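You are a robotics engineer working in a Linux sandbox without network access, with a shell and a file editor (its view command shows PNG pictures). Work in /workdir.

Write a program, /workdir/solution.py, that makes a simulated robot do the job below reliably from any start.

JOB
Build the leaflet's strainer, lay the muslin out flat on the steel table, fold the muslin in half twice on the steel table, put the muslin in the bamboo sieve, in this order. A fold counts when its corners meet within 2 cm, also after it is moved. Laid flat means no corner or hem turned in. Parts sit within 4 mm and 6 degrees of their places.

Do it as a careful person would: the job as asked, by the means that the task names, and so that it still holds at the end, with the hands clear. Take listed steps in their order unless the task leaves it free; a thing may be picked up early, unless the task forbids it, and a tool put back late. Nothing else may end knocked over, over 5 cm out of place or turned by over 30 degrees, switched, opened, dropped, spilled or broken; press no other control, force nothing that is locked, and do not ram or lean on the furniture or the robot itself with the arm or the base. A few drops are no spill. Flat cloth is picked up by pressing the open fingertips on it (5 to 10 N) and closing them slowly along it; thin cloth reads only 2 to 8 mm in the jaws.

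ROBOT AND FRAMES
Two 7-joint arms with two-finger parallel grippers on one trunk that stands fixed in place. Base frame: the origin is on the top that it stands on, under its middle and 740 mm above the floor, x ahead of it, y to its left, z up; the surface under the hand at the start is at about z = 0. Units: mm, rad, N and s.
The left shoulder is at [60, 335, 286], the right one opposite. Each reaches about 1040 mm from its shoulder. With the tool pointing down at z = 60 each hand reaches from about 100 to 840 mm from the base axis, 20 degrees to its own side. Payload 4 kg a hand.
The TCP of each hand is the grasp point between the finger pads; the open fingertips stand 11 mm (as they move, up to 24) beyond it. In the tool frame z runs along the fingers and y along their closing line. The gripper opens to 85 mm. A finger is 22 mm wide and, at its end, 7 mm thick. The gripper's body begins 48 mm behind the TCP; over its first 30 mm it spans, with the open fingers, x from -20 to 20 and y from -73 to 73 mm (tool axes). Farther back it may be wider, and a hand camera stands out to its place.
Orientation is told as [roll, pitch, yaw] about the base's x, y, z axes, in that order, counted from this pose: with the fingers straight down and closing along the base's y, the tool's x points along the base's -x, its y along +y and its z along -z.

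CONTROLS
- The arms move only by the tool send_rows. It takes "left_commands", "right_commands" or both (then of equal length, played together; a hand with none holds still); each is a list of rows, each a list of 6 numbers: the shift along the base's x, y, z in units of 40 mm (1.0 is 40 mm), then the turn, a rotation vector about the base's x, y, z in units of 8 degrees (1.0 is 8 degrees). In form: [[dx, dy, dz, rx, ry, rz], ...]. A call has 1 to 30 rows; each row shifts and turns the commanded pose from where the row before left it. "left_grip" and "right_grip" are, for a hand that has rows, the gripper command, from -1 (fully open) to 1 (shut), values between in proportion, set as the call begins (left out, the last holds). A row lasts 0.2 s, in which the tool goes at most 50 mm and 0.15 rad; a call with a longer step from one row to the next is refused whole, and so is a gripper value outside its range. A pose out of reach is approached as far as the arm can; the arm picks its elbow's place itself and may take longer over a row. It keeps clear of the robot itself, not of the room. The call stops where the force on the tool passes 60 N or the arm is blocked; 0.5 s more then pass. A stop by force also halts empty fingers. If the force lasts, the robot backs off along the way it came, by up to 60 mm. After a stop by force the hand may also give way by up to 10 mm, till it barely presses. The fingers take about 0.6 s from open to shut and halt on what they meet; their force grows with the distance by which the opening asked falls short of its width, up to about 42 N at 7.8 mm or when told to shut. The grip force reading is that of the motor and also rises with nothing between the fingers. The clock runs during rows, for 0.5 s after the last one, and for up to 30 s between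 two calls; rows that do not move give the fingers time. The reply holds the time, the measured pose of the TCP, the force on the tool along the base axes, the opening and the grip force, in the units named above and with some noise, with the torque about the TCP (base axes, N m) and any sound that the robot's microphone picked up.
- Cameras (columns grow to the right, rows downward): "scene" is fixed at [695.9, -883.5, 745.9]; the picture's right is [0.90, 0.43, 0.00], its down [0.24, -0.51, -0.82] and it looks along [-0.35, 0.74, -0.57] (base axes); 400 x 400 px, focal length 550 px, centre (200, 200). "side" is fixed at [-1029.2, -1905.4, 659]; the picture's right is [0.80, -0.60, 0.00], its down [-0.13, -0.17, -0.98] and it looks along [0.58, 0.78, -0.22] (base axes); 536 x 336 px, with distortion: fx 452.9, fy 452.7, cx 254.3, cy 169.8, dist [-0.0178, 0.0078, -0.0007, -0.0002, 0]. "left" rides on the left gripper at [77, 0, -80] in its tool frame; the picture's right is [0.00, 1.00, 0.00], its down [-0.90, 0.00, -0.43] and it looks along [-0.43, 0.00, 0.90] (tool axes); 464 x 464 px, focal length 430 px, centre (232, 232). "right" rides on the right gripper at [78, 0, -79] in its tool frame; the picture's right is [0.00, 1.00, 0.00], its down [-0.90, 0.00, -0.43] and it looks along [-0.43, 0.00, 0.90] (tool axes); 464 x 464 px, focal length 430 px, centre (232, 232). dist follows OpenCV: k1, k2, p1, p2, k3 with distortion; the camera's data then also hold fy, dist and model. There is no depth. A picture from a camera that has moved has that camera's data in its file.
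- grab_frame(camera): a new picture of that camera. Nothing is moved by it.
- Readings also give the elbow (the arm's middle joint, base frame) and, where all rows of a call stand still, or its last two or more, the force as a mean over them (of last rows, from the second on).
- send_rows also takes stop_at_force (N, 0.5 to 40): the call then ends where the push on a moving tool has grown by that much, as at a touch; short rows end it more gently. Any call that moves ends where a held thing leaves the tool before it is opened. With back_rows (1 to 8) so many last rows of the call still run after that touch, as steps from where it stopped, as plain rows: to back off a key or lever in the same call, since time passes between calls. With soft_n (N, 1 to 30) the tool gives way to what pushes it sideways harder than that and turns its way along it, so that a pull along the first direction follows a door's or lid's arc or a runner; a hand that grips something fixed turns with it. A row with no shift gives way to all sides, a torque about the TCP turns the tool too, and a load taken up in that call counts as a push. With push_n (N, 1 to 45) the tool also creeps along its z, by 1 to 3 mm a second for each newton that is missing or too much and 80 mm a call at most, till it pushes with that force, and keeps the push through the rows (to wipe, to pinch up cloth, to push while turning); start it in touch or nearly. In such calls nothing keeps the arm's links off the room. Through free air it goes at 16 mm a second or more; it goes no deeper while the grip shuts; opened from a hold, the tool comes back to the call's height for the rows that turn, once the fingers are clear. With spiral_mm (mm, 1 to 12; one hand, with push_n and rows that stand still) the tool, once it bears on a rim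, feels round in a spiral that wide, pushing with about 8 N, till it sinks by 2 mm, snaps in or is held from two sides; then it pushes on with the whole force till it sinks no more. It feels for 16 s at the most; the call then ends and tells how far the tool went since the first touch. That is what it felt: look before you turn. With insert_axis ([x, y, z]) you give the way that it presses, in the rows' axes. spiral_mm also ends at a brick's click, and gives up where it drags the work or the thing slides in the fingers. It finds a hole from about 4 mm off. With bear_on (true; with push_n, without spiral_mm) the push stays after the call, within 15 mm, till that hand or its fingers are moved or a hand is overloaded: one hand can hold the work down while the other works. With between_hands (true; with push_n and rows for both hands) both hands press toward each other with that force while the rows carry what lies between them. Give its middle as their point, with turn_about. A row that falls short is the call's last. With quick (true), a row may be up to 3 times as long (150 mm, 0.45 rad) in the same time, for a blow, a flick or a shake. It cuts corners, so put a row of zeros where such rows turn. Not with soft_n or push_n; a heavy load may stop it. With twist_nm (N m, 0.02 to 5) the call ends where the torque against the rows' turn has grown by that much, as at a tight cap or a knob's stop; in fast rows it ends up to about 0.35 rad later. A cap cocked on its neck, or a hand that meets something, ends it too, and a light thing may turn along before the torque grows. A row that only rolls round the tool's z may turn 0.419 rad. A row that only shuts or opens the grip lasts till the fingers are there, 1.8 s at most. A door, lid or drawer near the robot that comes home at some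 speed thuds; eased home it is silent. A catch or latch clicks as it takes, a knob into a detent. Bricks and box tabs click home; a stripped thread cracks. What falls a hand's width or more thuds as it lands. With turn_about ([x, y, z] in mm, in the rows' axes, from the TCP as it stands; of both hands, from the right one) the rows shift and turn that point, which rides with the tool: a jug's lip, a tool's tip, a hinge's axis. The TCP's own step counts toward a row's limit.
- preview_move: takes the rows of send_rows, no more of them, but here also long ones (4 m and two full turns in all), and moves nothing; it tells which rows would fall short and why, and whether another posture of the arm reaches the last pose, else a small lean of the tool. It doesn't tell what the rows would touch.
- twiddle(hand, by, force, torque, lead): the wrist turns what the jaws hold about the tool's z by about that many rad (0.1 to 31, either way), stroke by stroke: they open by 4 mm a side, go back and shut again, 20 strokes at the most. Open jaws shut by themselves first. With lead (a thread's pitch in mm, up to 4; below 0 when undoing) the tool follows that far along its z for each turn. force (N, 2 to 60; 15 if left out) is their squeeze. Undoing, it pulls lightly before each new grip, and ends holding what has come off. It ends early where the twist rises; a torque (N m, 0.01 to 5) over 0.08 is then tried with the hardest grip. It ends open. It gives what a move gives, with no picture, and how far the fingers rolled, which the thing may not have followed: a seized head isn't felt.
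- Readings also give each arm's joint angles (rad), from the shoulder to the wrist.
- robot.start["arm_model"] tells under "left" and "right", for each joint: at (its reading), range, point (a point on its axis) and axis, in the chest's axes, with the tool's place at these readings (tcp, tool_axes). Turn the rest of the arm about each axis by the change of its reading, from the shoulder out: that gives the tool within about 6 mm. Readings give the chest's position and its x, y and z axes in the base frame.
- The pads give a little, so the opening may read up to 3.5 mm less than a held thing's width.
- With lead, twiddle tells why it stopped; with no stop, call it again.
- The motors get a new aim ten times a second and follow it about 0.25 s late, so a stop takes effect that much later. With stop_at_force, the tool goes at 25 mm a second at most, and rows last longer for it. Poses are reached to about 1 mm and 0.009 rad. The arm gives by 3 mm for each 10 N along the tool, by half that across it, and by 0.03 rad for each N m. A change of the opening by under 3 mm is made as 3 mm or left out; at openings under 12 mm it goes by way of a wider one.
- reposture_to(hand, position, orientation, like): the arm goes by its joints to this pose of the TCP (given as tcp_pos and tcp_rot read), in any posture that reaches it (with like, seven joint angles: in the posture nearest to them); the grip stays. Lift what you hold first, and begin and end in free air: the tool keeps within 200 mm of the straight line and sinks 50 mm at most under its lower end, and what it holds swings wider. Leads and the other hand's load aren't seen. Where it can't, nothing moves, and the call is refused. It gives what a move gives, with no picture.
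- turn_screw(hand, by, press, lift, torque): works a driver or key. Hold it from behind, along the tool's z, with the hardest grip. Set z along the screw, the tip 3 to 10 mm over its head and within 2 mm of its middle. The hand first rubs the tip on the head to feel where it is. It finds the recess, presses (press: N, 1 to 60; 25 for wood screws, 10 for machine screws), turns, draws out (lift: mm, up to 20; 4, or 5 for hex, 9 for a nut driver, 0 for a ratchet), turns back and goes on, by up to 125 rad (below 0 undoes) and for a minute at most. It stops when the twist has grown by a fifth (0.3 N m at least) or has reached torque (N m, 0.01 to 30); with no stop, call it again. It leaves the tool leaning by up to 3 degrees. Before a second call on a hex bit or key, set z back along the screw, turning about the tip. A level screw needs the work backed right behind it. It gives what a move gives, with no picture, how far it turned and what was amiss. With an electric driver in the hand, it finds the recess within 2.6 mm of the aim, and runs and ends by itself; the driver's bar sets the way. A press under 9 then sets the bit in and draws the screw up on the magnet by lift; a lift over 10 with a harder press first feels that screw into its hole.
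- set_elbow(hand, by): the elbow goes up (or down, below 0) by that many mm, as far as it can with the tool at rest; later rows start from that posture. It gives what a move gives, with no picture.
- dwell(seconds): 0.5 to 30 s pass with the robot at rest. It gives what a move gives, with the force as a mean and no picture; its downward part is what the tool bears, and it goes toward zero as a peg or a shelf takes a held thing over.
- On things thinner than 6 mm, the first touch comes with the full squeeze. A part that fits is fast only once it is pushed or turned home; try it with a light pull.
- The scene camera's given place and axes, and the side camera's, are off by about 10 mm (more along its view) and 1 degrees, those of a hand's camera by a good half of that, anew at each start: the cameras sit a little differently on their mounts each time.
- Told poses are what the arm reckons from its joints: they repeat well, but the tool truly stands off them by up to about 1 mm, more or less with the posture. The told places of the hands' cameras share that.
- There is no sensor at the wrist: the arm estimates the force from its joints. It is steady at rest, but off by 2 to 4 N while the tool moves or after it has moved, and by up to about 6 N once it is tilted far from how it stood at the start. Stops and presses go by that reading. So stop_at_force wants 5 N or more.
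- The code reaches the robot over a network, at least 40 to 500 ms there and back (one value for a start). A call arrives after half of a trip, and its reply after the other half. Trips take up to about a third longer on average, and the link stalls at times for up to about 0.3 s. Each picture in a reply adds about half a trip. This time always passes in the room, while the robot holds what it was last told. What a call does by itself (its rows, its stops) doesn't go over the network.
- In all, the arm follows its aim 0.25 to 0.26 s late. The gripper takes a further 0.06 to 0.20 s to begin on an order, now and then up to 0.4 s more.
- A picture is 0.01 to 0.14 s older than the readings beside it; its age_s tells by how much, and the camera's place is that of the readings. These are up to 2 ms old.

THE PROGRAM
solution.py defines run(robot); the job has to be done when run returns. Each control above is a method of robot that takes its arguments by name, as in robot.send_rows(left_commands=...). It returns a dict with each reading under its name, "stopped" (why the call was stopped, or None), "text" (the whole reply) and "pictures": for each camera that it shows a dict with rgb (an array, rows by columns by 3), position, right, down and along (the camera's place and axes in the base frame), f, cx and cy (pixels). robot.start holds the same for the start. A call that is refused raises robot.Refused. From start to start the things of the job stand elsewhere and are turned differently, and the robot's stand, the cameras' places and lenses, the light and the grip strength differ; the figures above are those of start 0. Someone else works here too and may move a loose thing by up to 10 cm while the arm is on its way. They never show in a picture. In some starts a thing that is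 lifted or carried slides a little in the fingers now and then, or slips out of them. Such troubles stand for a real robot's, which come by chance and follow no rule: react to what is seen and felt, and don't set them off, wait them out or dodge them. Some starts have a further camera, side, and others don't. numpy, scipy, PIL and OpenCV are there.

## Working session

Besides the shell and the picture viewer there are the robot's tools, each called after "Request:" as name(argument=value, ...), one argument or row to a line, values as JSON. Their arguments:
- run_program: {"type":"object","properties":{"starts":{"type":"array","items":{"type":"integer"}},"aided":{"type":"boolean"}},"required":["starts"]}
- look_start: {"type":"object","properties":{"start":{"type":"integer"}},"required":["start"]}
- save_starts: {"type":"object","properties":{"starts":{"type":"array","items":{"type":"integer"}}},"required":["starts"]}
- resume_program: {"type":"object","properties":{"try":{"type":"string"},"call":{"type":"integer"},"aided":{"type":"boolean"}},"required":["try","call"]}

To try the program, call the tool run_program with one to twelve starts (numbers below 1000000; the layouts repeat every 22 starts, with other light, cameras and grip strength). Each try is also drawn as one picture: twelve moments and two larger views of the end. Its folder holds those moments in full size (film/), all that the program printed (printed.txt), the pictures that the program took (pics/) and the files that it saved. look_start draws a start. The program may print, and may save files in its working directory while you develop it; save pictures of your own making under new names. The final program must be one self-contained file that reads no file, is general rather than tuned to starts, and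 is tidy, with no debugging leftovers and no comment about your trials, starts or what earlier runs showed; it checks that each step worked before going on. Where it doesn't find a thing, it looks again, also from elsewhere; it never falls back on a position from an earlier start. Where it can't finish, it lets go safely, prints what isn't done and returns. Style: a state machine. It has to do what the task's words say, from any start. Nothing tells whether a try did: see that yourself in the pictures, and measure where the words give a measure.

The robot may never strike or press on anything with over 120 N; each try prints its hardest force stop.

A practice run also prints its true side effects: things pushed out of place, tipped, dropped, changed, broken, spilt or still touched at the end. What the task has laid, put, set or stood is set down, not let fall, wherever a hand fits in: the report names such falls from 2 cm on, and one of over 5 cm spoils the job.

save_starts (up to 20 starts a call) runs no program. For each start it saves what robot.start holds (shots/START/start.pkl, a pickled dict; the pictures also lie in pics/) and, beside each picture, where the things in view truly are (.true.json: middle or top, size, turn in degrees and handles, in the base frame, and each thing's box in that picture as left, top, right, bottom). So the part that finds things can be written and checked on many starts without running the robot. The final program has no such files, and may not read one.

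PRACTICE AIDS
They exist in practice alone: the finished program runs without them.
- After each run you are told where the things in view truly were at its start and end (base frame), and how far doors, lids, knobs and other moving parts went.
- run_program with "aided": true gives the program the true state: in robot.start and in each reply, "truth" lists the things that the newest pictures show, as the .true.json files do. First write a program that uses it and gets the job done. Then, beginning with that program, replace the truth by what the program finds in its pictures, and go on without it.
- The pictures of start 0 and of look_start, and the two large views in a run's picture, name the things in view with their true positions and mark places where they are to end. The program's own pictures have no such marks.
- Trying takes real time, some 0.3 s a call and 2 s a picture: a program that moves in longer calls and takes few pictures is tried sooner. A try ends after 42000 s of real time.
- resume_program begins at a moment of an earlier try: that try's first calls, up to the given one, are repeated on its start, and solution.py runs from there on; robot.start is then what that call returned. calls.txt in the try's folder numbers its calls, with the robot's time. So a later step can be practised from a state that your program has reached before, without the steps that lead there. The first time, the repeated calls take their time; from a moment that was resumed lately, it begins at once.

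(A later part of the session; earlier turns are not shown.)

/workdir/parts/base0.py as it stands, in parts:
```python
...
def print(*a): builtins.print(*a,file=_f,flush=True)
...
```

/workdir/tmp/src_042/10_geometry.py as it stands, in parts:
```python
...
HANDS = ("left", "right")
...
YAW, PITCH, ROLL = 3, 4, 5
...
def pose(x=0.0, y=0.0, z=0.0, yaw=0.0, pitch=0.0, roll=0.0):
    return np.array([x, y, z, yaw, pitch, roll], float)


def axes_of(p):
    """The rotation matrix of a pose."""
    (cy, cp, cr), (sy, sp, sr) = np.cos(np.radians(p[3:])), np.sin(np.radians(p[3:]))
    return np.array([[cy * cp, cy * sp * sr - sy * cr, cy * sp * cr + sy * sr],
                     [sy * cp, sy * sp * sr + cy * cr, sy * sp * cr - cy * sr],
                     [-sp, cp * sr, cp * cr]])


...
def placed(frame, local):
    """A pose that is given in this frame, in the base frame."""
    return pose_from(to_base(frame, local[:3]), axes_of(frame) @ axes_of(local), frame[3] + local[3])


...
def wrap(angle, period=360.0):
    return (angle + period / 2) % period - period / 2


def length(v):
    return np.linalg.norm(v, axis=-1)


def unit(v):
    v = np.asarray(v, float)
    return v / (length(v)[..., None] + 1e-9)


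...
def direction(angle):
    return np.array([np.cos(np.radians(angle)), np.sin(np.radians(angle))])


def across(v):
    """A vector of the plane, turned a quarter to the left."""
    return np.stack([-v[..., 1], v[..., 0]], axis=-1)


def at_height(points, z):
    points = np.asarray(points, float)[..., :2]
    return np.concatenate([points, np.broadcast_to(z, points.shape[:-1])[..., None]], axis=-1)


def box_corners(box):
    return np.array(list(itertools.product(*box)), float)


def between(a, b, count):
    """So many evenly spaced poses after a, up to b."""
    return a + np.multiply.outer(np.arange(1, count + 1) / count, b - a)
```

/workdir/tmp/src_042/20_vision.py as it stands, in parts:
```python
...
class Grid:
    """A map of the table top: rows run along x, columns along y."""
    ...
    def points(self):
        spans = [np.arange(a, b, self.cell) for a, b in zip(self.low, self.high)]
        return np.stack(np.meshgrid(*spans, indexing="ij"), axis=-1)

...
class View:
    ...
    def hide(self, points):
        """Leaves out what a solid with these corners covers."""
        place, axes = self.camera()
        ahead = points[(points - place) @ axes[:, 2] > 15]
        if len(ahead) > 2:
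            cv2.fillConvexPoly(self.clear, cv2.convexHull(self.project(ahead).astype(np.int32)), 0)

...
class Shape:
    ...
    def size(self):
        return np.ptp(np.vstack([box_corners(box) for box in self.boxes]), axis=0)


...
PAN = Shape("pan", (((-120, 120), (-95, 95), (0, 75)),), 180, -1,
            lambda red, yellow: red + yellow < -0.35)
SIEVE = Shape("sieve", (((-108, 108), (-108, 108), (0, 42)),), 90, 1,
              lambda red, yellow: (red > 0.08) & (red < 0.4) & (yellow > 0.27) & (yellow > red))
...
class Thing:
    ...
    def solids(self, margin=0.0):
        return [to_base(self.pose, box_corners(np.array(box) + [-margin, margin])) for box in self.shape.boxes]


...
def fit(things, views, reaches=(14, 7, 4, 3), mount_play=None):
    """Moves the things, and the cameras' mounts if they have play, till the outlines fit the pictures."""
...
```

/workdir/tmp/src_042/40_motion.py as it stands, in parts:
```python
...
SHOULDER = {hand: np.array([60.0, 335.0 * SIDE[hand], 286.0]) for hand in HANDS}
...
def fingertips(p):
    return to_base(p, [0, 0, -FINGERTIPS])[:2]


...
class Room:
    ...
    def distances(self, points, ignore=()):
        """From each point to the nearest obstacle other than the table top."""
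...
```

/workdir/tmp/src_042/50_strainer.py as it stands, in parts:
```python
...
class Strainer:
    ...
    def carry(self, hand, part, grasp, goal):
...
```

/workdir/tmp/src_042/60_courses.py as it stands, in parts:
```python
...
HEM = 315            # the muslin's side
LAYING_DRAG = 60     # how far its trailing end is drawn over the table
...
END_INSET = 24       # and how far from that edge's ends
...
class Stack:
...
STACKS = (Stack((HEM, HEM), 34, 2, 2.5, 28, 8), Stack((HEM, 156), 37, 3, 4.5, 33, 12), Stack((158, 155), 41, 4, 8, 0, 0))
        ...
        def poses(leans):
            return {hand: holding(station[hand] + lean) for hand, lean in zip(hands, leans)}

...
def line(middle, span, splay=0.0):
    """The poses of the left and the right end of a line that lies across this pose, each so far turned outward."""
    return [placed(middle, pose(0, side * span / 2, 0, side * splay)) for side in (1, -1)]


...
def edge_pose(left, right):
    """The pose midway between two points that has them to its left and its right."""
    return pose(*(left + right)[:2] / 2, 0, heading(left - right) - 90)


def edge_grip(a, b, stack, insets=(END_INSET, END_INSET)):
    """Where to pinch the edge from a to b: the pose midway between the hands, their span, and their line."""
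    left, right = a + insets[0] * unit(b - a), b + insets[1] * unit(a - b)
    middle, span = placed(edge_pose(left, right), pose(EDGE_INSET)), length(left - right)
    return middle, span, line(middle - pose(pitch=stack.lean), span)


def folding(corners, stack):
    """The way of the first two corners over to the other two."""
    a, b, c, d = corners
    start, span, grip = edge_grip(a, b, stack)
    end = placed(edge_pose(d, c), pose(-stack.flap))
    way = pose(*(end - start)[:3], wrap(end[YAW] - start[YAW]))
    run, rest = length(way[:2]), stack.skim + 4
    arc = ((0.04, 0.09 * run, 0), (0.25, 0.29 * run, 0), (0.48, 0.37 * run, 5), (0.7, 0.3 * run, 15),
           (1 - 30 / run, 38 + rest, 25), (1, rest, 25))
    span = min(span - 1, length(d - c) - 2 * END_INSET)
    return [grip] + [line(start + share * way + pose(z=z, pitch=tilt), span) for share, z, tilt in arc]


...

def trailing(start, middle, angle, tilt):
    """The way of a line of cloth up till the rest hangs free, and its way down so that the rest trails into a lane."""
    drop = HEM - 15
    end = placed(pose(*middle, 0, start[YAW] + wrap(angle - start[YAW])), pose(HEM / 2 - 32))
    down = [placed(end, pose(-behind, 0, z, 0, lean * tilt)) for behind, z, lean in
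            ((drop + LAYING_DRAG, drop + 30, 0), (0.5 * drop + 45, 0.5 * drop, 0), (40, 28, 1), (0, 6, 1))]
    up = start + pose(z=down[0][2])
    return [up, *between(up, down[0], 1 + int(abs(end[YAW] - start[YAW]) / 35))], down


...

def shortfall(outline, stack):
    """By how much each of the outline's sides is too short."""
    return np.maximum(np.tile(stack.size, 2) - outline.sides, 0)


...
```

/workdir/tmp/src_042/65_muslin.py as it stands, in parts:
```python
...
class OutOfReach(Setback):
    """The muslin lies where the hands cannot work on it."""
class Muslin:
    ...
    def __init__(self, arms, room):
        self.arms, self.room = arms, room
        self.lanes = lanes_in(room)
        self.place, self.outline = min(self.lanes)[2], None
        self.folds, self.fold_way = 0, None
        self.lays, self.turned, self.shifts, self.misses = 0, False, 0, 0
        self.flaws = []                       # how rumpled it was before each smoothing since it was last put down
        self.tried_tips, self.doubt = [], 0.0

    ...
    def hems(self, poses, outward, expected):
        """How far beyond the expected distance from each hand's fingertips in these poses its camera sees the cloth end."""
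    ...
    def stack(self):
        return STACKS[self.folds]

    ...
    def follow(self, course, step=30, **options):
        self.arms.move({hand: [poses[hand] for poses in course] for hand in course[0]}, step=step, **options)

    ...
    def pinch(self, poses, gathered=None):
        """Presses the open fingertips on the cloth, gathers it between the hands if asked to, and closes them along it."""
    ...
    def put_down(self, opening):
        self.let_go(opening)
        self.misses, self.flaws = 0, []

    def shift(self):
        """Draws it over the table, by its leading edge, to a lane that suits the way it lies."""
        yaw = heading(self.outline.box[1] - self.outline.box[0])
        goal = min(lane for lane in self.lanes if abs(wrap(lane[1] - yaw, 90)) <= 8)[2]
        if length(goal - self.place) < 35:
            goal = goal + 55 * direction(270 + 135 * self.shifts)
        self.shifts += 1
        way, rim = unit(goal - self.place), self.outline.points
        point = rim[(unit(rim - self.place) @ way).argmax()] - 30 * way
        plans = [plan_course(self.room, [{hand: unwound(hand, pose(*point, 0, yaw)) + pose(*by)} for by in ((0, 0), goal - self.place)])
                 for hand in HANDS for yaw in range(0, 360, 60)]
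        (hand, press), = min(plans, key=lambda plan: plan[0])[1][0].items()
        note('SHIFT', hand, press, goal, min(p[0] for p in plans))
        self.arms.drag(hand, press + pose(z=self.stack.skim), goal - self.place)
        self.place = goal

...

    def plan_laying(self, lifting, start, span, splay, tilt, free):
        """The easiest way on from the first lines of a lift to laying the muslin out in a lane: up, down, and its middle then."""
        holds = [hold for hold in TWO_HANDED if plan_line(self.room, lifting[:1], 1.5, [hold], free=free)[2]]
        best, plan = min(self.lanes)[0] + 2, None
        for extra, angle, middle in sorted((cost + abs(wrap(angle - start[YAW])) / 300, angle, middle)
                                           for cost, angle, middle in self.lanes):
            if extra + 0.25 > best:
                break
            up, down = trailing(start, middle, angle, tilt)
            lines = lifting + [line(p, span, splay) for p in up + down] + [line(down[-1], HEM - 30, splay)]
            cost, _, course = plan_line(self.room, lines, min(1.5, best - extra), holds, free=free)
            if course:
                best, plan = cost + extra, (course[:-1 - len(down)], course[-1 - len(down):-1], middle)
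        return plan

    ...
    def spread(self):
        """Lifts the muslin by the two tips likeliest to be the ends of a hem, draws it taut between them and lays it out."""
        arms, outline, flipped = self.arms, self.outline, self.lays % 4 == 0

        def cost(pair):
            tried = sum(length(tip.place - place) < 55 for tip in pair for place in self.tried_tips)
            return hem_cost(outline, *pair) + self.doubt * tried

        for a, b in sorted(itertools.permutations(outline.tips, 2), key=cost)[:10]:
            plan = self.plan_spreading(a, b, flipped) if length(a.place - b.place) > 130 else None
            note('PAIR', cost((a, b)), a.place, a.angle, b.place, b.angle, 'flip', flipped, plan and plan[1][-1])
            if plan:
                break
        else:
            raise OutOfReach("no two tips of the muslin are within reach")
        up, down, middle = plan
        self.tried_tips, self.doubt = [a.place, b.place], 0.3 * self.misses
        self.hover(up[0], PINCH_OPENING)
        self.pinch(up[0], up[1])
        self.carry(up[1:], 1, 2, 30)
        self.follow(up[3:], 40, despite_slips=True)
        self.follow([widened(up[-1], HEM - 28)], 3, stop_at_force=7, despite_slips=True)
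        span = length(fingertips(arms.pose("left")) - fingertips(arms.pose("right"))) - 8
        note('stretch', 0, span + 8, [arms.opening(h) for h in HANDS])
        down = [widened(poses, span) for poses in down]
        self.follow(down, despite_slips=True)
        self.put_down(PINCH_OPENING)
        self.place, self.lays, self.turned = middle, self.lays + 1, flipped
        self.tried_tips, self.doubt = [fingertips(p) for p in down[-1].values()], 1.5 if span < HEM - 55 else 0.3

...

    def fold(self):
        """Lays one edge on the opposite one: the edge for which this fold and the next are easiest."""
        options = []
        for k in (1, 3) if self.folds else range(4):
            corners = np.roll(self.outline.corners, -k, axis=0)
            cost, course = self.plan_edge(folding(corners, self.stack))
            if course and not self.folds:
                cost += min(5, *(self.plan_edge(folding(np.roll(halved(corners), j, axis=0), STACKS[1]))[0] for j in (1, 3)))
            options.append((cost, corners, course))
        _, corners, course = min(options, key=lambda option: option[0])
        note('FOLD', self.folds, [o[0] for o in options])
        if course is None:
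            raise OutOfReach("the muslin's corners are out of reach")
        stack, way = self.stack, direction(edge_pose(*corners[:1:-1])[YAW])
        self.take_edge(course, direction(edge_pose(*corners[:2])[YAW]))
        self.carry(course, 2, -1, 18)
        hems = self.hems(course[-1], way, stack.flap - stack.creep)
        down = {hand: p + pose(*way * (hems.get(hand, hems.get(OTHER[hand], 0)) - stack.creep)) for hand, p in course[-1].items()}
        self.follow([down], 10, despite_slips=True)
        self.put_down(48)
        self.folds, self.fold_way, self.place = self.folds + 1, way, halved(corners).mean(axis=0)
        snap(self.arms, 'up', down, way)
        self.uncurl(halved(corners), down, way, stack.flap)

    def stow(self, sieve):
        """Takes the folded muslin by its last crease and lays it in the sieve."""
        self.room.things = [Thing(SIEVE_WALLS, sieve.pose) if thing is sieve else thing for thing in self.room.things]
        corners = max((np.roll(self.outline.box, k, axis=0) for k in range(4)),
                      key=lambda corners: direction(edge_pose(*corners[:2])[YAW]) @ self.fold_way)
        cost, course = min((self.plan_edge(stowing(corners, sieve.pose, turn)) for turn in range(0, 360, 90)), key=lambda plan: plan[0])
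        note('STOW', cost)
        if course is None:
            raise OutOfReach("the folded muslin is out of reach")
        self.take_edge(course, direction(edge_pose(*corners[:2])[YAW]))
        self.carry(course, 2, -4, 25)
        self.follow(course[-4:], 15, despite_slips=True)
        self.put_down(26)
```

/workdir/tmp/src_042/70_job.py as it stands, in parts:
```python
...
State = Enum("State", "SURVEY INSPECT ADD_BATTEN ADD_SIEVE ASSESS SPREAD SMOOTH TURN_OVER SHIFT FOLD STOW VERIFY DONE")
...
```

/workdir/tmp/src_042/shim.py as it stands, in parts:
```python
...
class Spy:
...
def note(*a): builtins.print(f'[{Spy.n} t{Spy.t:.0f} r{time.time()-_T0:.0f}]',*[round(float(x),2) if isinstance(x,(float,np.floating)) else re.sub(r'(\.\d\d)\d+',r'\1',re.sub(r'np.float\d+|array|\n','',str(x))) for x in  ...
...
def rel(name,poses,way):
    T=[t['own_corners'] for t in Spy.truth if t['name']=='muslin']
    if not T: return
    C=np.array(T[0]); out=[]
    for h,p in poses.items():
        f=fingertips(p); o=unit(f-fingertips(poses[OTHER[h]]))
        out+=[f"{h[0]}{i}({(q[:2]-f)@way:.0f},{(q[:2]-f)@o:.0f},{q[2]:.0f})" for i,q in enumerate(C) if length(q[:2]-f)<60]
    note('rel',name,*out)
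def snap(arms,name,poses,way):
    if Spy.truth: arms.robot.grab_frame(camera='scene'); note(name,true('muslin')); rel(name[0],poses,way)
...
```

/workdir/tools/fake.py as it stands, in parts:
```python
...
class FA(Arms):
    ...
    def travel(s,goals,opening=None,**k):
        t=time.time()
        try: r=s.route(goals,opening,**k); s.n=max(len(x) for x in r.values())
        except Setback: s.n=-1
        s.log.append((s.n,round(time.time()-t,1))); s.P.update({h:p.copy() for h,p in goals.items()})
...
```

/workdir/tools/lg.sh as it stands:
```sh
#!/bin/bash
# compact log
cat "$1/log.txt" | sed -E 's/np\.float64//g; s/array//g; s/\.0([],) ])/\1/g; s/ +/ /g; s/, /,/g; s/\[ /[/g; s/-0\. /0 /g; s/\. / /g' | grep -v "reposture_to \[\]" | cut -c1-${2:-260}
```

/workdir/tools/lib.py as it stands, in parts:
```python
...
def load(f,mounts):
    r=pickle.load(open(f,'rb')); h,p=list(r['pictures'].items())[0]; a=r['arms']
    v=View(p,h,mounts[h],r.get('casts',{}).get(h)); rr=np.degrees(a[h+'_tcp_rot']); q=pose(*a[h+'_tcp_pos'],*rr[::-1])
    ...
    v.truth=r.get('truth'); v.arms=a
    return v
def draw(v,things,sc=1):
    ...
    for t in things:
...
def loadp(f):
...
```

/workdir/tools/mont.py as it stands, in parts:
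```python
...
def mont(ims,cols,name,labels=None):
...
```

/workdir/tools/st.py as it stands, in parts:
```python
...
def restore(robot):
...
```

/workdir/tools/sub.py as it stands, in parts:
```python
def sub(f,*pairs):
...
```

```bash
cd /workdir; sed -n 150,304p src/50_strainer.py; tools/lg.sh runs/042_start48 230 | grep -m1 -A16 "STATE ADD_SIEVE"
```

```text
            raise Setback(f"no loose {shape.name} is in view")
        pairings = [[(part, self.plan(part, seat)) for part, seat in zip(parts, order)] for order in itertools.permutations(seats)]
        pairing = min(pairings, key=lambda pairs: sum(plan[0] for _, plan in pairs))
        part, (_, hand, hold, seat) = min(pairing, key=lambda pair: pair[0].pose[0] - 10 * pair[0].pose[2])
        self.arms.park(OTHER[hand])
        self.examine(hand, part)
        if part.shape is not shape:
            return self.tip_over(part)
        if shape is BATTEN and self.room.clearance(hand_balls(placed(part.pose, hold), PART_OPENING), [part, self.pan]) < -4:
            return self.drag_clear(hand, part)
        grasp = self.pick(hand, part, hold)
        try:
            self.seat(hand, part, grasp, seat)
        except Slipped:
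            raise
        except Setback:
            self.put_back(hand, part, grasp)
            raise

    def examine(self, hand, part):
        """Measures a part from close by and, for a batten, tells from aside which way up it lies."""
        lies = BATTEN_LIES if part.shape is BATTEN else [(part.shape, 0)]
        guesses, matches = [Thing(shape, part.pose + pose(yaw=turn), part.play) for shape, turn in lies], 0
        views = [self.arms.look_at(hand, part.pose[:3], 330, part.pose[YAW] + np.array([60, 90, 120, 240, 270, 300]), tilts)
                 for tilts in [(45, 35)] * (part.shape is BATTEN) + [(0, 12, 25)]]
        for chosen in (views[:1], views[-1:], views, views[-1:]):
            for guess in guesses:
                fit([guess], chosen)
            matches += len(chosen) * np.array([guess.match for guess in guesses])
        note('examine', matches * 100, true('batten'))
        best = guesses[matches.argmax()]
        part.shape, part.pose = best.shape, best.pose
        if best.match < 0.5:
            raise Setback(f"the {part.shape.name} is not where it was")

    def drag_clear(self, hand, batten):
        """Slides a batten away from what lies too close beside it for the fingers."""
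        side = max((1, -1), key=lambda side: self.room.distances(to_base(batten.pose, [[0, 30 * side, 12]]), [batten])[0])
        presses = [unwound(hand, holding(placed(placed(batten.pose, pose(z=17, roll=-15 * side)), pose(yaw=flip))))
                   for flip in (0, 180)]
        self.arms.drag(hand, min(presses, key=lambda p: strain(hand, p)), 30 * side * across(direction(batten.pose[YAW])))

    def plan_tipping(self, batten):
        """The easiest way to stand a batten on its edge in a free place: the hand, its hold and its leaning pose."""
        room, (_, bar, (_, top)) = self.room, batten.shape.boxes[0]
        edge, footprint = pose(0, -batten.shape.size[1] / 2), between(np.array([-150, -12, 12]), [135, -12, 12], 19)
        places = Grid((room.wall - 380, room.left_edge - 310), (room.wall - 50, room.left_edge - 50), 40).points
        plans = []
        for place, yaw in itertools.product(places.reshape(-1, 2), range(0, 360, 30)):
            points = to_base(pose(*place, 0, yaw), footprint)
            if min(room.distances(points, [batten]).min(), room.left_edge - points[:, 1].max()) > 40:
                for hand, flip in itertools.product(HANDS, (0, 180)):
                    hold = pose(0, np.mean(bar), top + 15, flip)
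                    grasp = unwound(hand, placed(batten.pose, hold))
                    leaning = unwound(hand, placed(pose(*place, 0, yaw, 0, TOPPLING_LEAN), seen_from(edge, hold)))
                    cost = awkwardness(room, {hand: leaning}, [batten]) + strain(hand, grasp) ** 4
                    plans.append((cost + length(leaning - grasp) / 900, hand, hold, leaning))
        if not plans:
            raise Setback("there is no room for setting a batten upright")
        note('tip over', min(plans, key=lambda plan: plan[0]))
        return min(plans, key=lambda plan: plan[0])[1:]

    def tip_over(self, batten):
        """Gives a batten a quarter turn towards upright: leans it past its balance and lets it topple."""
        arms, (hand, hold, leaning) = self.arms, self.plan_tipping(batten)
        arms.park(OTHER[hand])
        grasp = self.pick(hand, batten, hold)
        self.carry(hand, batten, grasp, leaning + pose(z=110))
        arms.move({hand: leaning + pose(z=12)}, step=25)
        arms.move({hand: leaning}, step=3, stop_at_force=8)
        arms.grip([hand], arms.opening(hand) + 7, rest=1)
        arms.move({hand: [placed(arms.pose(hand), pose(z=back)) for back in (5, 10, 15, 20)]})
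        arms.shift([hand], (0, 0, 100), step=25)

    def pick(self, hand, part, hold):
        arms = self.arms
        grasp = unwound(hand, placed(part.pose, hold))
        arms.travel({hand: grasp + pose(z=75)}, PART_OPENING)
        close_up = Thing(part.shape, part.pose.copy(), pose(4, 4, 0.01, 2, 0.01, 0.01))
        fit([close_up], [arms.look(hand)], (6, 4, 3))
        note('close up', close_up.seen, close_up.match)
        if close_up.match < 0.4 or length(close_up.pose - part.pose) > 10:
            raise Setback(f"the {part.shape.name} is not where it was")
        arms.move({hand: grasp + pose(z=40)}, rest=0)
        if arms.move({hand: grasp}, step=5, stop_at_force=12):
            raise Setback(f"the fingers met something above the {part.shape.name}")
        arms.grip([hand], 0, rest=1)
        self.check_grip(hand, part)
        return grasp

    def check_grip(self, hand, part):
        low, high = GRIPPED_WIDTH[part.shape.name]
        if not low < self.arms.opening(hand) < high:
            raise Slipped(f"the {part.shape.name} is not between the fingers")

    def carry(self, hand, part, grasp, goal):
        arms = self.arms
        up = arms.pose(hand)
        up[2] = max(goal[2], up[2] + 30)
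        arms.move({hand: up}, step=35)
        arms.move(arms.route({hand: goal}, load=balls_of(part, grasp), ignore=[part]), step=35, rest=2)
        self.check_grip(hand, part)
        arms.check_arrival({hand: goal})

    def measure_held(self, hand, part, grasp):
        """Looks with the other camera where the held part and the pan under it are."""
        arms, watcher = self.arms, OTHER[hand]
        expected = placed(arms.pose(hand), seen_from(grasp, part.pose))
        view = arms.look_at(watcher, at_height(expected, 110), 420, [180 + 90 * SIDE[watcher]], [45])
        arms.park(watcher)
        along = direction(arms.pose(hand)[3])
        slides = [(other.pose - expected)[:2] @ along for other in candidates(part.shape, [view], expected[2])]
        play = pose(*(0.1 + 20 * np.abs(along)), 3, 0.05, 5, 5 if part.shape is SIEVE else 0.01)
        guesses = [Thing(part.shape, expected + pose(*slide * along), play)
                   for slide in [0] + slides if abs(slide) < 110]
        for guess in guesses:
            fit([guess], [view], (16, 10, 5, 3))
        held = max(guesses, key=lambda guess: guess.match)
        for solid in held.solids():
            view.hide(solid)
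        pan = Thing(PAN, self.pan.pose.copy(), pose(3, 0.1, 0.01, 0.05, 0.01, 0.01))
        fit([pan], [view], (4, 3))
        note('held', [(g.pose, round(g.match, 2)) for g in guesses], 'expected', expected, 'pan', pan.pose[:2], pan.match, true('sieve'))
        if pan.match < 0.35 or held.match < 0.45:
            raise Setback(f"the pan or the held {part.shape.name} is not where it was")
        return held, pan

    def seat(self, hand, part, grasp, seat):
        """Lowers the part into its seat, and feels for the notches if it stops short of them."""
        arms = self.arms
        hover = placed(placed(self.pan.pose, seat), seen_from(part.pose, grasp)) + pose(z=50)
        self.carry(hand, part, grasp, unwound(hand, hover))
        held, pan = self.measure_held(hand, part, grasp)
        goal = placed(placed(pan.pose, seat), seen_from(held.pose, arms.pose(hand)))
        goal[3] = arms.pose(hand)[3] + wrap(goal[3] - arms.pose(hand)[3])
        for above in (22, 14):
            arms.move({hand: goal + pose(z=above)}, step=15)
        arms.check_arrival({hand: goal + pose(z=above)})
        touched = arms.move({hand: goal - pose(z=2)}, step=3, stop_at_force=8)
        note('touched', hand, goal, touched, arms.pose(hand) - goal, arms.force(hand), true('sieve'))
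        if part.shape is BATTEN and arms.pose(hand)[2] > goal[2] + 3:
            arms.shift([hand], (0, 0, 0), push_n=8, spiral_mm=4, insert_axis=[0, 0, -1])
            note('spiral', arms.pose(hand) - goal, true('sieve'))
        self.let_go(hand)

    def put_back(self, hand, part, grasp):
        self.arms.park(OTHER[hand])
        self.carry(hand, part, grasp, grasp + pose(z=110))
        self.arms.move({hand: grasp + pose(z=20)})
        self.arms.move({hand: grasp}, step=4, stop_at_force=9)
        self.let_go(hand)

    def let_go(self, hand):
        self.arms.grip([hand], PART_OPENING, rest=1)
        self.arms.shift([hand], (0, 0, 70), step=25)
[106 t223 r230] STATE ADD_SIEVE
[115 t236 r242] examine [400.] [([341,-375,79],0,0),([340,-266,79],0,0)]
[117 t242 r246] close up 0.27 1.0
[125 t262 r267] held [(([340.5,-321.3,121.2,90.6,-1 ,-0.3]),(0.93)),(([340.5,-321.3,121.2,90.6,-1 ,-0.3]),(0.93))] expected [339.7 -320.9 133.2 90.6 -0.5 -0.2] pan [338.5 -320.4] 0.23 [([341,-375,79],0,0),([340,-266,79],0,0),([338
[131 t274 r280] SETBACK the pan or the held sieve is not where it was
[132 t275 r281] STATE INSPECT
[137 t289 r295] panfit [340.4 -320.6 0 0.3 0 0 ] 1.7 0.96
[137 t289 r295] pan [340.4 -320.6 0 0.3 0 0 ] [(([340.4,-265.6,67.1,0.3,0.3,0 ]),(0.93)),(([342 ,-376.1,67 ,0.5,0.3,0 ]),(0.78))] [([340,-320,38],0,0)] [([341,-375,79],0,0),([340,-266,79],0,0),([285,246,21],165,0)]
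[137 t289 r295] STATE ADD_SIEVE
[146 t302 r308] examine [400.] [([341,-375,79],0,0),([340,-266,79],0,0)]
[148 t308 r312] close up 0.27 1.0
[156 t328 r332] held [(([341.2,-320.4,127.6,90.5,-1 ,0 ]),(0.81)),(([341.2,-320.4,127.6,90.5,-1 ,0 ]),(0.82))] expected [339.1 -320.2 133.8 90.4 -0.3 0 ] pan [338.6 -320.5] 0.24 [([341,-375,79],0,0),([340,-266,79],0,0),([339,-319,
[162 t340 r345] SETBACK the pan or the held sieve is not where it was
[163 t341 r345] STATE INSPECT
[168 t355 r357] panfit [340.2 -320.5 0 0.3 0 0 ] 1.7 0.95
[168 t355 r357] pan [340.2 -320.5 0 0.3 0 0 ] [(([340.3,-265.5,66.9,0.3,0.3,0 ]),(0.93)),(([341.8,-376 ,66.9,0.5,0.3,0 ]),(0.78))] [([340,-320,38],0,0)] [([341,-375,79],0,0),([340,-266,79],0,0),([287,248,21],165,0)]
[168 t355 r357] STATE ADD_SIEVE
```

```bash
cd /workdir; cat > tmp/q.py <<'E'
exec(open('/workdir/tools/lib.py').read())
v=loadp('runs/042_start48/p124.pkl')
held=Thing(SIEVE,pose(340.5,-321.3,121.2,90.6,-1,-0.3))
a=cv2.resize(v.rgb.astype(np.uint8),None,fx=1.5,fy=1.5)
for s in held.solids(): v.hide(s)
pan=Thing(PAN,pose(340.4,-320.6,0,0.3),pose(3, 0.1, 0.01, 0.05, 0.01, 0.01)); fit([pan],[v],(4,3)); print(pan.pose,pan.match,pan.seen)
p2=Thing(PAN,pose(340.4,-320.6,0,0.3),pose(3, 5, 0.01, 0.05, 0.01, 0.01)); fit([p2],[v],(6,4,3)); print(p2.pose,p2.match)
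print(pickle.load(open('runs/042_start48/p124.pkl','rb'))['mounts'])
mont([a,draw(v,[pan],1.5)],2,'tmp/v.png')
E
python3 tmp/q.py; grep -h " held " runs/04[2]*/log.txt runs/038*/log.txt | sed -E 's/.* pan \[([^]]*)\] ([0-9.]+).*/\2/' | sort -n | tr '\n' ' '; sed -n '/^def edge_offsets/,$p;' src/20_vision.py | head -5; grep -n "^def \|^class " src/20_vision.py
```

```text
[ 338.5 -320.6   -0.     0.3   -0.    -0. ] 0.2195121945651398 0.3942307692307692
[ 339.2 -317.7   -0.     0.3    0.    -0. ] 0.999999997488
{'left': array([-1.6,  2.2,  6.9,  0.5,  0.3,  0. ]), 'right': array([ 4.5, -1. , -0.7, -0.6, -0.1,  0.7])}
[112 t254 r292] SETBACK the pan or the held sieve is not where it was [123 t283 r280]    ! send_rows ['stopped in row 4 (right hand): the held thing left the tool; the commanded pose is now the measured one'] [123 t283 r280] SETBACK stopped in row 4 (right hand): the held thing left the tool; the commanded pose is now the measured one [124 t300 r518]    ! send_rows ['stopped in row 5 (left hand): the held thing left the tool; the commanded pose is now the measured one'] [124 t300 r518] SETBACK stopped in row 5 (left hand): the held thing left the tool; the commanded pose is now the measured one [131 t274 r280] SETBACK the pan or the held sieve is not where it was [140 t350 r800]    ! send_rows ['stopped in row 6 (right hand): the held thing left the tool; the commanded pose is now the measured one'] [140 t350 r800] SETBACK stopped in row 6 (right hand): the held thing left the tool; the commanded pose is now the measured one [144 t320 r365] SETBACK the pan or the held sieve is not where it was [162 t340 r345] SETBACK the pan or the held sieve is not where it was [193 t405 r399] SETBACK the pan or the held sieve is not where it was [214 t445 r427]    ! send_rows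 ['stopped in row 5 (right hand): the held thing left the tool; the commanded pose is now the measured one'] [214 t445 r427] SETBACK stopped in row 5 (right hand): the held thing left the tool; the commanded pose is now the measured one [238 t603 r1496]    ! send_rows ['stopped in row 3 (right hand): the held thing left the tool; the commanded pose is now the measured one'] [245 t511 r483] SETBACK the pan or the held sieve is not where it was [258 t646 r1671]    ! send_rows ['stopped in row 5 (right hand): the held thing left the tool; the commanded pose is now the measured one'] [258 t646 r1671] SETBACK stopped in row 5 (right hand): the held thing left the tool; the commanded pose is now the measured one [276 t577 r543] SETBACK the pan or the held sieve is not where it was [307 t644 r609] SETBACK the pan or the held sieve is not where it was [338 t710 r676] SETBACK the pan or the held sieve is not where it was [371 t800 r1600]    ! send_rows ['stopped in row 4 (left hand): the held thing left the tool; the commanded pose is now the measured one'] [42 t107 r124]    ! send_rows ['stopped in row 5 (right hand): the held thing left the tool; the commanded pose is now the measured one'] [42 t107 r124] SETBACK stopped in row 5 (right hand): the held thing left the tool; the commanded pose is now the measured one [45 t108 r144]    ! send_rows ['stopped in row 4 (left hand): the held thing left the tool; the commanded pose is now the measured one'] [45 t108 r144] SETBACK stopped in row 4 (left hand): the held thing left the tool; the commanded pose is now the measured one [64 t157 r164]    ! send_rows ['stopped in row 5 (right hand): the held thing left the tool; the commanded pose is now the measured one'] [64 t157 r164] SETBACK stopped in row 5 (right hand): the held thing left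 the tool; the commanded pose is now the measured one 0.22 0.23 0.24 0.24 0.24 0.24 0.25 0.3 0.35 0.38 0.44 0.46 0.54 0.55 0.6 0.71 0.75 0.76 0.82 0.83 0.83 0.86 0.86 0.89 0.89 0.89 0.9 0.9 0.9 0.9 0.9 0.9 0.9 0.9 0.9 0.9 0.9 0.9 0.9 0.9 0.91 0.91 0.91 0.91 0.91 0.91 0.91 0.91 0.91 0.91 0.91 0.91 0.91 0.91 0.92 0.92 0.92 0.99 1.0 1.0 1.0 1.0 1.0 1.0 1.0 1.0 1.0 1.0 1.0 1.0 1.0 1.0 1.0 1.0 1.0 6:class Grid:
27:def sample(image, pixels):
33:class View:
107:def finger_boxes(opening):
116:class Shape:
129:def batten(bar_y, bar_z, half_width, height):
153:class Thing:
168:def outline_points(thing, view):
189:def find_edges(thing, view, reach):
212:def fit(things, views, reaches=(14, 7, 4, 3), mount_play=None):
238:def candidates(shape, views, z=0.0, count=3):
263:def find(shape, views, z=0.0, play=ON_A_TOP):
276:def pale(red, yellow):
288:def mapped(views, coloured, z=0.0):
294:def find_leaflet(views):
312:def find_table(views):
```

View /workdir/tmp/v.png

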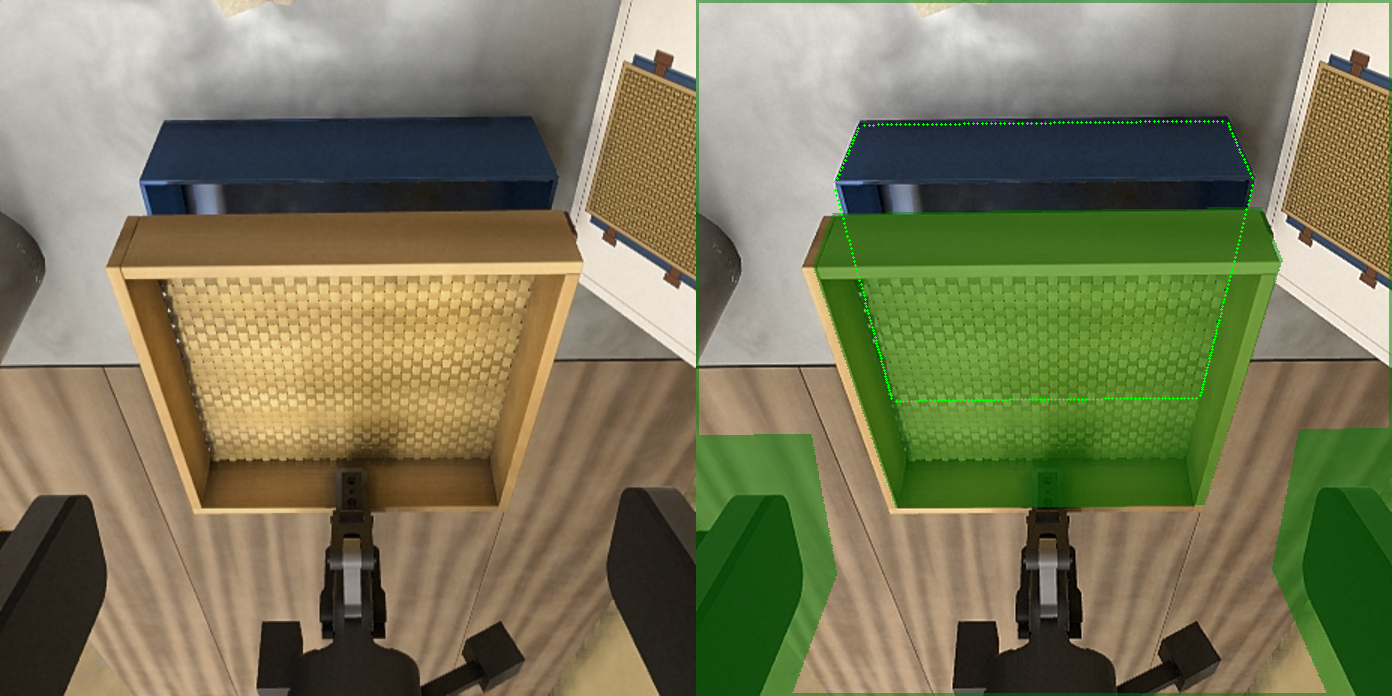

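```bash
cd /workdir; cat > tmp/e.py <<'E'
exec(open('/workdir/tools/sub.py').read())
sub('50_strainer.py',('''pose(3, 0.1, 0.01, 0.05, 0.01, 0.01))
        fit([pan], [view], (4, 3))
''','''pose(3, 4, 0.01, 0.05, 0.01, 0.01))
        fit([pan], [view], (6, 4, 3))
        pan.pose[1:] = self.pan.pose[1:]
'''))
s=open('/workdir/src/60_courses.py').read()
a=s.index('def folding('); b=s.index('def shortfall(')
s=s[:a]+'''def middle_grip(corners):
    """Where to pinch halfway between the first two corners and the other two: as for an edge."""
    left, right = (corners[:2] + corners[:1:-1]) / 2
    middle, span = edge_pose(left, right), length(left - right) - 2 * END_INSET
    return middle, span, line(middle, span)


def stowing(corners, sieve, turn):
    """The way of the folded muslin's first two corners up and into the sieve, with the rest trailing over its rim."""
    a, b, c, d = corners
    start, span, grip = edge_grip(a, b, STACKS[2], (20, 20))
    floor = pose(*sieve[:2], sieve[2] + 4, start[YAW] + wrap(sieve[YAW] + turn - start[YAW]))
    end = 20 - length(a + b - c - d) / 4
    lift = [placed(start, pose(ahead, 0, z)) for ahead, z in ((4, 45), (40, 130), (60, 190))]
    lay = [placed(floor, pose(end + behind, 0, z)) for behind, z in ((230, 190), (215, 150), (95, 95), (20, 42), (0, 8))]
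    return [grip] + [line(p, span - 3) for p in lift + list(between(lift[-1], lay[0], 4)) + lay[1:]]


def trailing(start, middle, angle, depth, tilt):
    """The way of a line of cloth up till so much hangs free below it, and its way down so that this trails into a lane."""
    drop = depth - 15
    end = placed(pose(*middle, 0, start[YAW] + wrap(angle - start[YAW])), pose(0.4 * depth))
    down = [placed(end, pose(-behind, 0, z, 0, lean * tilt)) for behind, z, lean in
            ((drop + LAYING_DRAG, drop + 30, 0), (0.5 * drop + 45, 0.5 * drop, 0), (40, 28, 1), (0, 6, 1))]
    up = start + pose(z=down[0][2])
    return [up, *between(up, down[0], 1 + int(abs(end[YAW] - start[YAW]) / 35))], down


def lanes_in(room, stack):
    """For each direction of laying, the cost and the best place for the muslin's middle."""
    middles, half = Grid((220, -60), (460, 300), 10).points.reshape(-1, 2), np.flip(stack.size) / 2
    rim = half * [p for p in itertools.product(np.linspace(-1, 1, 9), repeat=2) if 1 in np.abs(p)]
    corners = half * box_corners([(-1, 1)] * 2)
    lanes = []
    for angle in range(0, 360, 15):
        def laid(points):
            return middles[:, None] + points @ axes_of(pose(yaw=angle))[:2, :2].T

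        def free(points, z):
            return room.distances(at_height(laid(points), z).reshape(-1, 3)).reshape(len(middles), -1)

        needs = ((free(rim, 10), 55, 45), (free(corners, 10), 70, 45), (free(rim, 160), 110, 55),
                 (free(rim - [LAYING_DRAG + 30, 0], 10), 25, 65), (room.left_edge - laid(corners)[..., 1], 50, 35),
                 (length(laid(corners) - SHOULDER["left"][:2]), 230, 90))
        costs = sum((np.maximum(margin - distances.min(axis=1), 0) / scale) ** 2 for distances, margin, scale in needs)
        costs += (length(middles - [360, 0]) / 900) ** 2
        lanes.append((costs.min(), angle, middles[costs.argmin()]))
    return lanes


'''+s[b:]
open('/workdir/src/60_courses.py','w').write(s)
s=open('/workdir/src/65_muslin.py').read()
a=s.index('    def fold(self):'); b=s.index('    def stow(')
s=s[:a]+'''    def fold(self):
        """Lifts the muslin by its middle line, so that the halves hang evenly together, and lays them down on each other."""
        plans = []
        for k in (1, 3) if self.folds else range(4):
            corners = np.roll(self.outline.corners, -k, axis=0)
            start, span, grip = middle_grip(corners)
            plan = self.plan_laying([grip, line(start + pose(z=45), span - 1)], start, span - 1, 0, 25, (PITCH,), self.folds + 1,
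                                    min([plan[0] for plan in plans], default=np.inf))
            plans += [(*plan, start, length(corners[0] - corners[3]) / 2)] if plan else []
        note('FOLD', self.folds, [p[0] for p in plans])
        if not plans:
            raise OutOfReach("the muslin's middle is out of reach")
        _, up, down, middle, start, half = plans[-1]
        way = direction(start[YAW])
        self.arms.travel({hand: p + pose(z=250) for hand, p in up[0].items()}, self.stack.opening)
        ahead, behind = self.hems(up[0], way, half), self.hems(up[0], -way, half)
        offsets = {hand: (ahead[hand] - behind[hand]) / 2 for hand in ahead.keys() & behind.keys()}
        up[0] = {hand: p + pose(*way * offsets.get(hand, 0)) for hand, p in up[0].items()}
        rel('m', up[0], way)
        self.pinch(up[0])
        snap(self.arms, 'pinch', up[0], way)
        self.carry(up, 1, 2, 30)
        self.carry(up, 2, None, 30)
        snap(self.arms, 'hang', up[-1], way)
        self.follow(down, 20, despite_slips=True)
        self.put_down(26)
        way = unit(np.mean([fingertips(p) for p in down[-1].values()], axis=0) - middle)
        self.folds, self.fold_way, self.place = self.folds + 1, -way, middle
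        snap(self.arms, 'stroked', down[-1], way)

'''+s[b:]
open('/workdir/src/65_muslin.py','w').write(s)
sub('65_muslin.py',('''        self.lanes = lanes_in(room)
        self.place, self.outline = min(self.lanes)[2], None''','''        self.lanes = [lanes_in(room, stack) for stack in STACKS]
        self.place, self.outline = min(self.lanes[0])[2], None'''),
('lane for lane in self.lanes if','lane for lane in self.lanes[self.folds] if'),
('''splay, tilt, free):
        """The easiest way on from the first lines of a lift to laying the muslin out in a lane: up, down, and its middle then."""''','''splay, tilt, free, folds=0, limit=np.inf):
        """The easiest way on from the first lines of a lift to laying the muslin in a lane: cost, up, down, and its middle then."""'''),
('min(self.lanes)[0] + 2, None','min(min(self.lanes[folds])[0] + 2, limit), None'),
('for cost, angle, middle in self.lanes):','for cost, angle, middle in self.lanes[folds]):'),
('trailing(start, middle, angle, tilt)','trailing(start, middle, angle, STACKS[folds].size[1], tilt)'),
('[line(down[-1], HEM - 30, splay)]','[line(down[-1], HEM - 30 if splay else span, splay)]'),
('(course[:-1 - len(down)], course','(cost + extra, course[:-1 - len(down)], course'),
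('''        up, down, middle = plan
        self.tried''','''        _, up, down, middle = plan
        self.tried'''),
('''        up, down, middle = plan
        self.take''','''        _, up, down, middle = plan
        self.take'''))
sub('shim.py',('''    for h,p in poses.items():
        f=fingertips(p); o''','''    if name in 'mphs':
        f=[fingertips(poses[h]) for h in HANDS]; m=np.mean(f,axis=0); o=unit(f[0]-f[1]); w=across(o)*np.sign(across(o)@way)
        return note('rel',name,*[f"{i}({(q[:2]-m)@w:.0f},{(q[:2]-m)@o:.0f},{q[2]:.0f})" for i,q in enumerate(C)])
    for h,p in poses.items():
        f=fingertips(p); o'''))
E
python3 tmp/e.py; sed -i 's/plan and plan\[1\]\[-1\]/plan and plan[2][-1]/' src/65_muslin.py; cat > tmp/r.py <<'E'
def run(robot):
  try:
    job=restore(Spy(robot)); a,f,n=job.states[State.ASSESS]; job.states[State.ASSESS]=(a,f,4); job.muslin.flaws=[0,0]; job.run()
  except Exception as e: note(traceback.format_exc()); print('EXC',e)
E
python3 tools/st.py 042_start56:159 042_start51:172; tools/mk.sh tmp/st.py tmp/r.py; grep -B3 -m1 FLAT runs/042_start51/log.txt | cut -c1-80; cat tools/fake.py | head -40
```

```text
[171 t414 r640] stroke None right [167.1 183.   24.  331.5   0.    0. ] [-0.2  1
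[172 t415 r644] STATE ASSESS
[175 t421 r649] LOOK 2 0.98 [307.6 312.6 319.  308.5] [4.1 4.1 6.2 7.3] [313.5 1
[175 t421 r649] FLAT 0
exec(open('/workdir/tools/lib.py').read())
def note(*a): print(*[round(float(x),2) if isinstance(x,(float,np.floating)) else x for x in a])
def true(n): return ''
class FA(Arms):
    def __init__(s,room): s.room=room; s.P=dict(PARKED); s.log=[]
    def pose(s,h): return s.P[h].copy()
    def opening(s,h): return 32
    def travel(s,goals,opening=None,**k):
        t=time.time()
        try: r=s.route(goals,opening,**k); s.n=max(len(x) for x in r.values())
        except Setback: s.n=-1
        s.log.append((s.n,round(time.time()-t,1))); s.P.update({h:p.copy() for h,p in goals.items()})
    def look_from(s,v): s.travel(v,85); return []
def true_room(s):
    import json
    T={}
    for f in glob.glob(f'/workdir/shots/{s}/pics/*.true.json'):
        for t in json.load(open(f))['things']:
            if 'centre' in t: T.setdefault(t['name'],{})[tuple(t['centre'])]=t
    T={k:list(v.values()) for k,v in T.items()}
    pan=T['blue syrup pan'][0]['centre']; L=T['strainer leaflet'][0]; yaw=wrap(L['yaw']+90)
    room=Room(); room.wall,room.right_edge,room.left_edge=pan[0]+390,pan[1]-135,pan[1]+765
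    room.things=[Thing(LEAFLET,pose(*np.array(L['centre'][:2])-96*direction(yaw),0,yaw,26)),Thing(PAN,pose(*pan[:2])),Thing(SIEVE_WALLS,pose(*pan[:2],83))]
    return room,T
```

Request:
resume_program(
  try="042_start56",
  call=159,
  aided=true,
)

```text
start 56: the program ran to its end; ended at 502 s after 64 calls; force stops 0; side effects: none; picture: runs/043_start56/film.png
truly, at the start (base frame, mm): sieve batten middle [495.0, 222.0, 13.0], turned -89.0 degrees; sieve batten middle [628.0, 295.0, 13.0], turned -80.0 degrees; bamboo sieve middle [269.0, 219.0, 21.0], turned -100.0 degrees; muslin middle [258.0, -27.0, 16.0], its own corners [[380.0, 12.0, 2.0], [315.0, 80.0, 2.0], [193.0, -60.0, 1.0], [263.0, -137.0, 1.0]], 27% lying open; steel table top [320.0, -4.0, 0.0], turned 90.0 degrees; bamboo sieve top [269.0, 219.0, 4.0], turned 80.0 degrees; strainer leaflet middle [602.0, -176.0, 133.0], turned -91.0 degrees; blue syrup pan middle [340.0, -320.0, 38.0], turned 0.0 degrees; light switch rocker middle [734.0, 200.0, 453.0], turned to 7.0 degrees (shut -7.0, open 7.0)
truly, at the end (base frame, mm): sieve batten middle [339.0, -375.0, 79.0], turned 0.0 degrees; sieve batten middle [340.0, -265.0, 79.0], turned 0.0 degrees; bamboo sieve middle [340.0, -319.0, 104.0], turned -90.0 degrees; muslin middle [332.0, -41.0, 5.0], its own corners [[284.0, -118.0, 16.0], [348.0, -120.0, 2.0], [347.0, -151.0, 1.0], [350.0, -144.0, 4.0]], 26% lying open; steel table top [320.0, -4.0, 0.0], turned 90.0 degrees; bamboo sieve top [340.0, -319.0, 87.0], turned -180.0 degrees; blue syrup pan middle [340.0, -320.0, 38.0], turned 0.0 degrees; strainer leaflet middle [602.0, -176.0, 133.0], turned -91.0 degrees; light switch rocker middle [734.0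, 200.0, 453.0], turned to 7.0 degrees (shut -7.0, open 7.0)
truly, parts that move: light switch rocker turns from -7 (shut) to 7 (open) degrees: 7 at the start, 7 to 7 on the way, 7 at the end
SMOOTH: a corner of the muslin is out of reach
Not done: building the strainer, putting the muslin in the sieve.
```

```bash
cd /workdir; d=$(ls -d runs/* | tail -1); echo $d; tools/lg.sh $d 200 | grep -v "STATE\|pan"
```

```text
runs/043_start56
[3 t371 r494] LOOK 2 0.98 [314.6 307.9 311.8 315.9] [4.7 10.7 6 6.8] [337.2 179.5] [([[271,388,1],[537,238,1],[398,-30,1],[128,122,1]],9,0.98,[302,302,305,310,425,437])]
[3 t371 r494] FLAT 0
[3 t371 r495] FOLD 0 [(0.24)]
[6 t378 r499] hems {'right': (-0.59),'left': (-2.09)}
[8 t378 r500] hems {'right': (0.60),'left': (-0.29)}
[8 t378 r500] rel m 0(159,150,1) 1(-146,147,1) 2(-154,-155,1) 3(156,-152,1)
[11 t386 r517] pinched [1.7,1.7]
[12 t386 r518] pinch [([[287,384,1],[527,244,1],[387,-23,1],[140,114,1]],21,0.9,[278,282,301,307,408,419])]
[12 t386 r518] rel p 0(143,154,1) 1(-135,147,1) 2(-141,-154,1) 3(141,-154,1)
[15 t391 r539] hang [([[513,150,30],[528,126,33],[321,-89,26],[328,-80,29]],181,0.1,[12,28,287,295,299,307])]
[15 t391 r539] rel h 0(30,151,30) 1(3,144,33) 2(-3,-154,26) 3(-1,-143,29)
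[19 t398 r567] stroked [([[441,213,1],[481,167,1],[271,-45,10],[282,-24,13]],17,0.49,[24,61,276,286,299,309])]
[19 t398 r567] rel s 0(-75,144,1) 1(-136,140,1) 2(-137,-158,10) 3(-130,-136,13)
[22 t404 r572] LOOK 2 0.48 [314.6 153.9 319 149.8] [4.3 11 7.3 1.4] [328.4 117.1] [([[441,213,1],[481,167,1],[271,-45,10],[282,-24,13]],17,0.49,[24,61,276,286,299,309])]
[22 t404 r572] FLAT 1
[22 t404 r573] FOLD 1 [(0.86),(0.85)]
[25 t409 r578] hems {'left': (-1.79),'right': (-0.59)}
[27 t409 r579] hems {'left': (0.90),'right': (-0.59)}
[27 t409 r579] rel m 0(148,-3,1) 1(147,-64,1) 2(-151,-82,10) 3(-128,-74,13)
[30 t421 r617] pinched [2.4,2.4]
[31 t421 r618] pinch [([[424,217,1],[459,158,1],[296,-33,6],[304,-11,10]],23,0.42,[24,69,229,251,258,281])]
[31 t421 r618] rel p 0(138,11,1) 1(125,-56,1) 2(-124,-90,6) 3(-103,-79,10)
[34 t426 r647] hang [([[240,-102,18],[303,-113,52],[277,-158,41],[286,-143,51]],190,0.08,[20,34,53,70,71,72])]
[34 t426 r647] rel h 0(-5,-16,18) 1(32,-68,52) 2(-18,-81,41) 3(-1,-77,51)
[38 t433 r685] stroked [([[282,-64,18],[345,-67,2],[344,-99,1],[347,-91,5]],24,0.26,[9,24,32,65,72,73])]
[38 t433 r685] rel s 0(-148,-18,18) 1(-106,-65,2) 2(-129,-87,1) 3(-121,-83,5)
[41 t437 r688] LOOK 2 0.24 [150.2 150.6 170.5 154.3] [3.8 3.6 16.2 6.3] [328.4 6.3] [([[282,-64,18],[345,-67,2],[344,-99,1],[347,-91,5]],24,0.26,[9,24,32,65,72,73])]
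[41 t437 r688] PASS 0
[45 t449 r719] stroke None left [277.2 -30.2 25 235.2 6 0 ] [-0.1 -1.3 7.8 0 0.3 0.1] [0.1 1.2 0.8] [1.4 -3.9 21.6]
[50 t465 r756] stroke None left [279.1 51.9 25 126.8 6 0 ] [1 -0.2 8.5 0.1 -0.2 -0.1] [0.1 0.8 0.5] [-0.6 -3.4 22 ]
[54 t472 r764] LOOK 2 0.24 [171.7 161.4 150.9 149.6] [16.9 6.5 12.6 2.5] [324.6 5.5] [([[278,-67,17],[342,-69,2],[340,-100,1],[343,-92,5]],24,0.26,[9,23,31,66,71,72])]
[54 t472 r764] PASS 1
[54 t472 r764] UNREACHED [194.9 6.5] [-1 -0.]
[54 t472 r764] UNREACHED [451.3 21.7] [1 0.1]
[54 t472 r764] SETBACK a corner of the muslin is out of reach
[54 t472 r765] SHIFT left [331.5 -67.4 24 0 0 0 ] [330 -45.] 0.0
```

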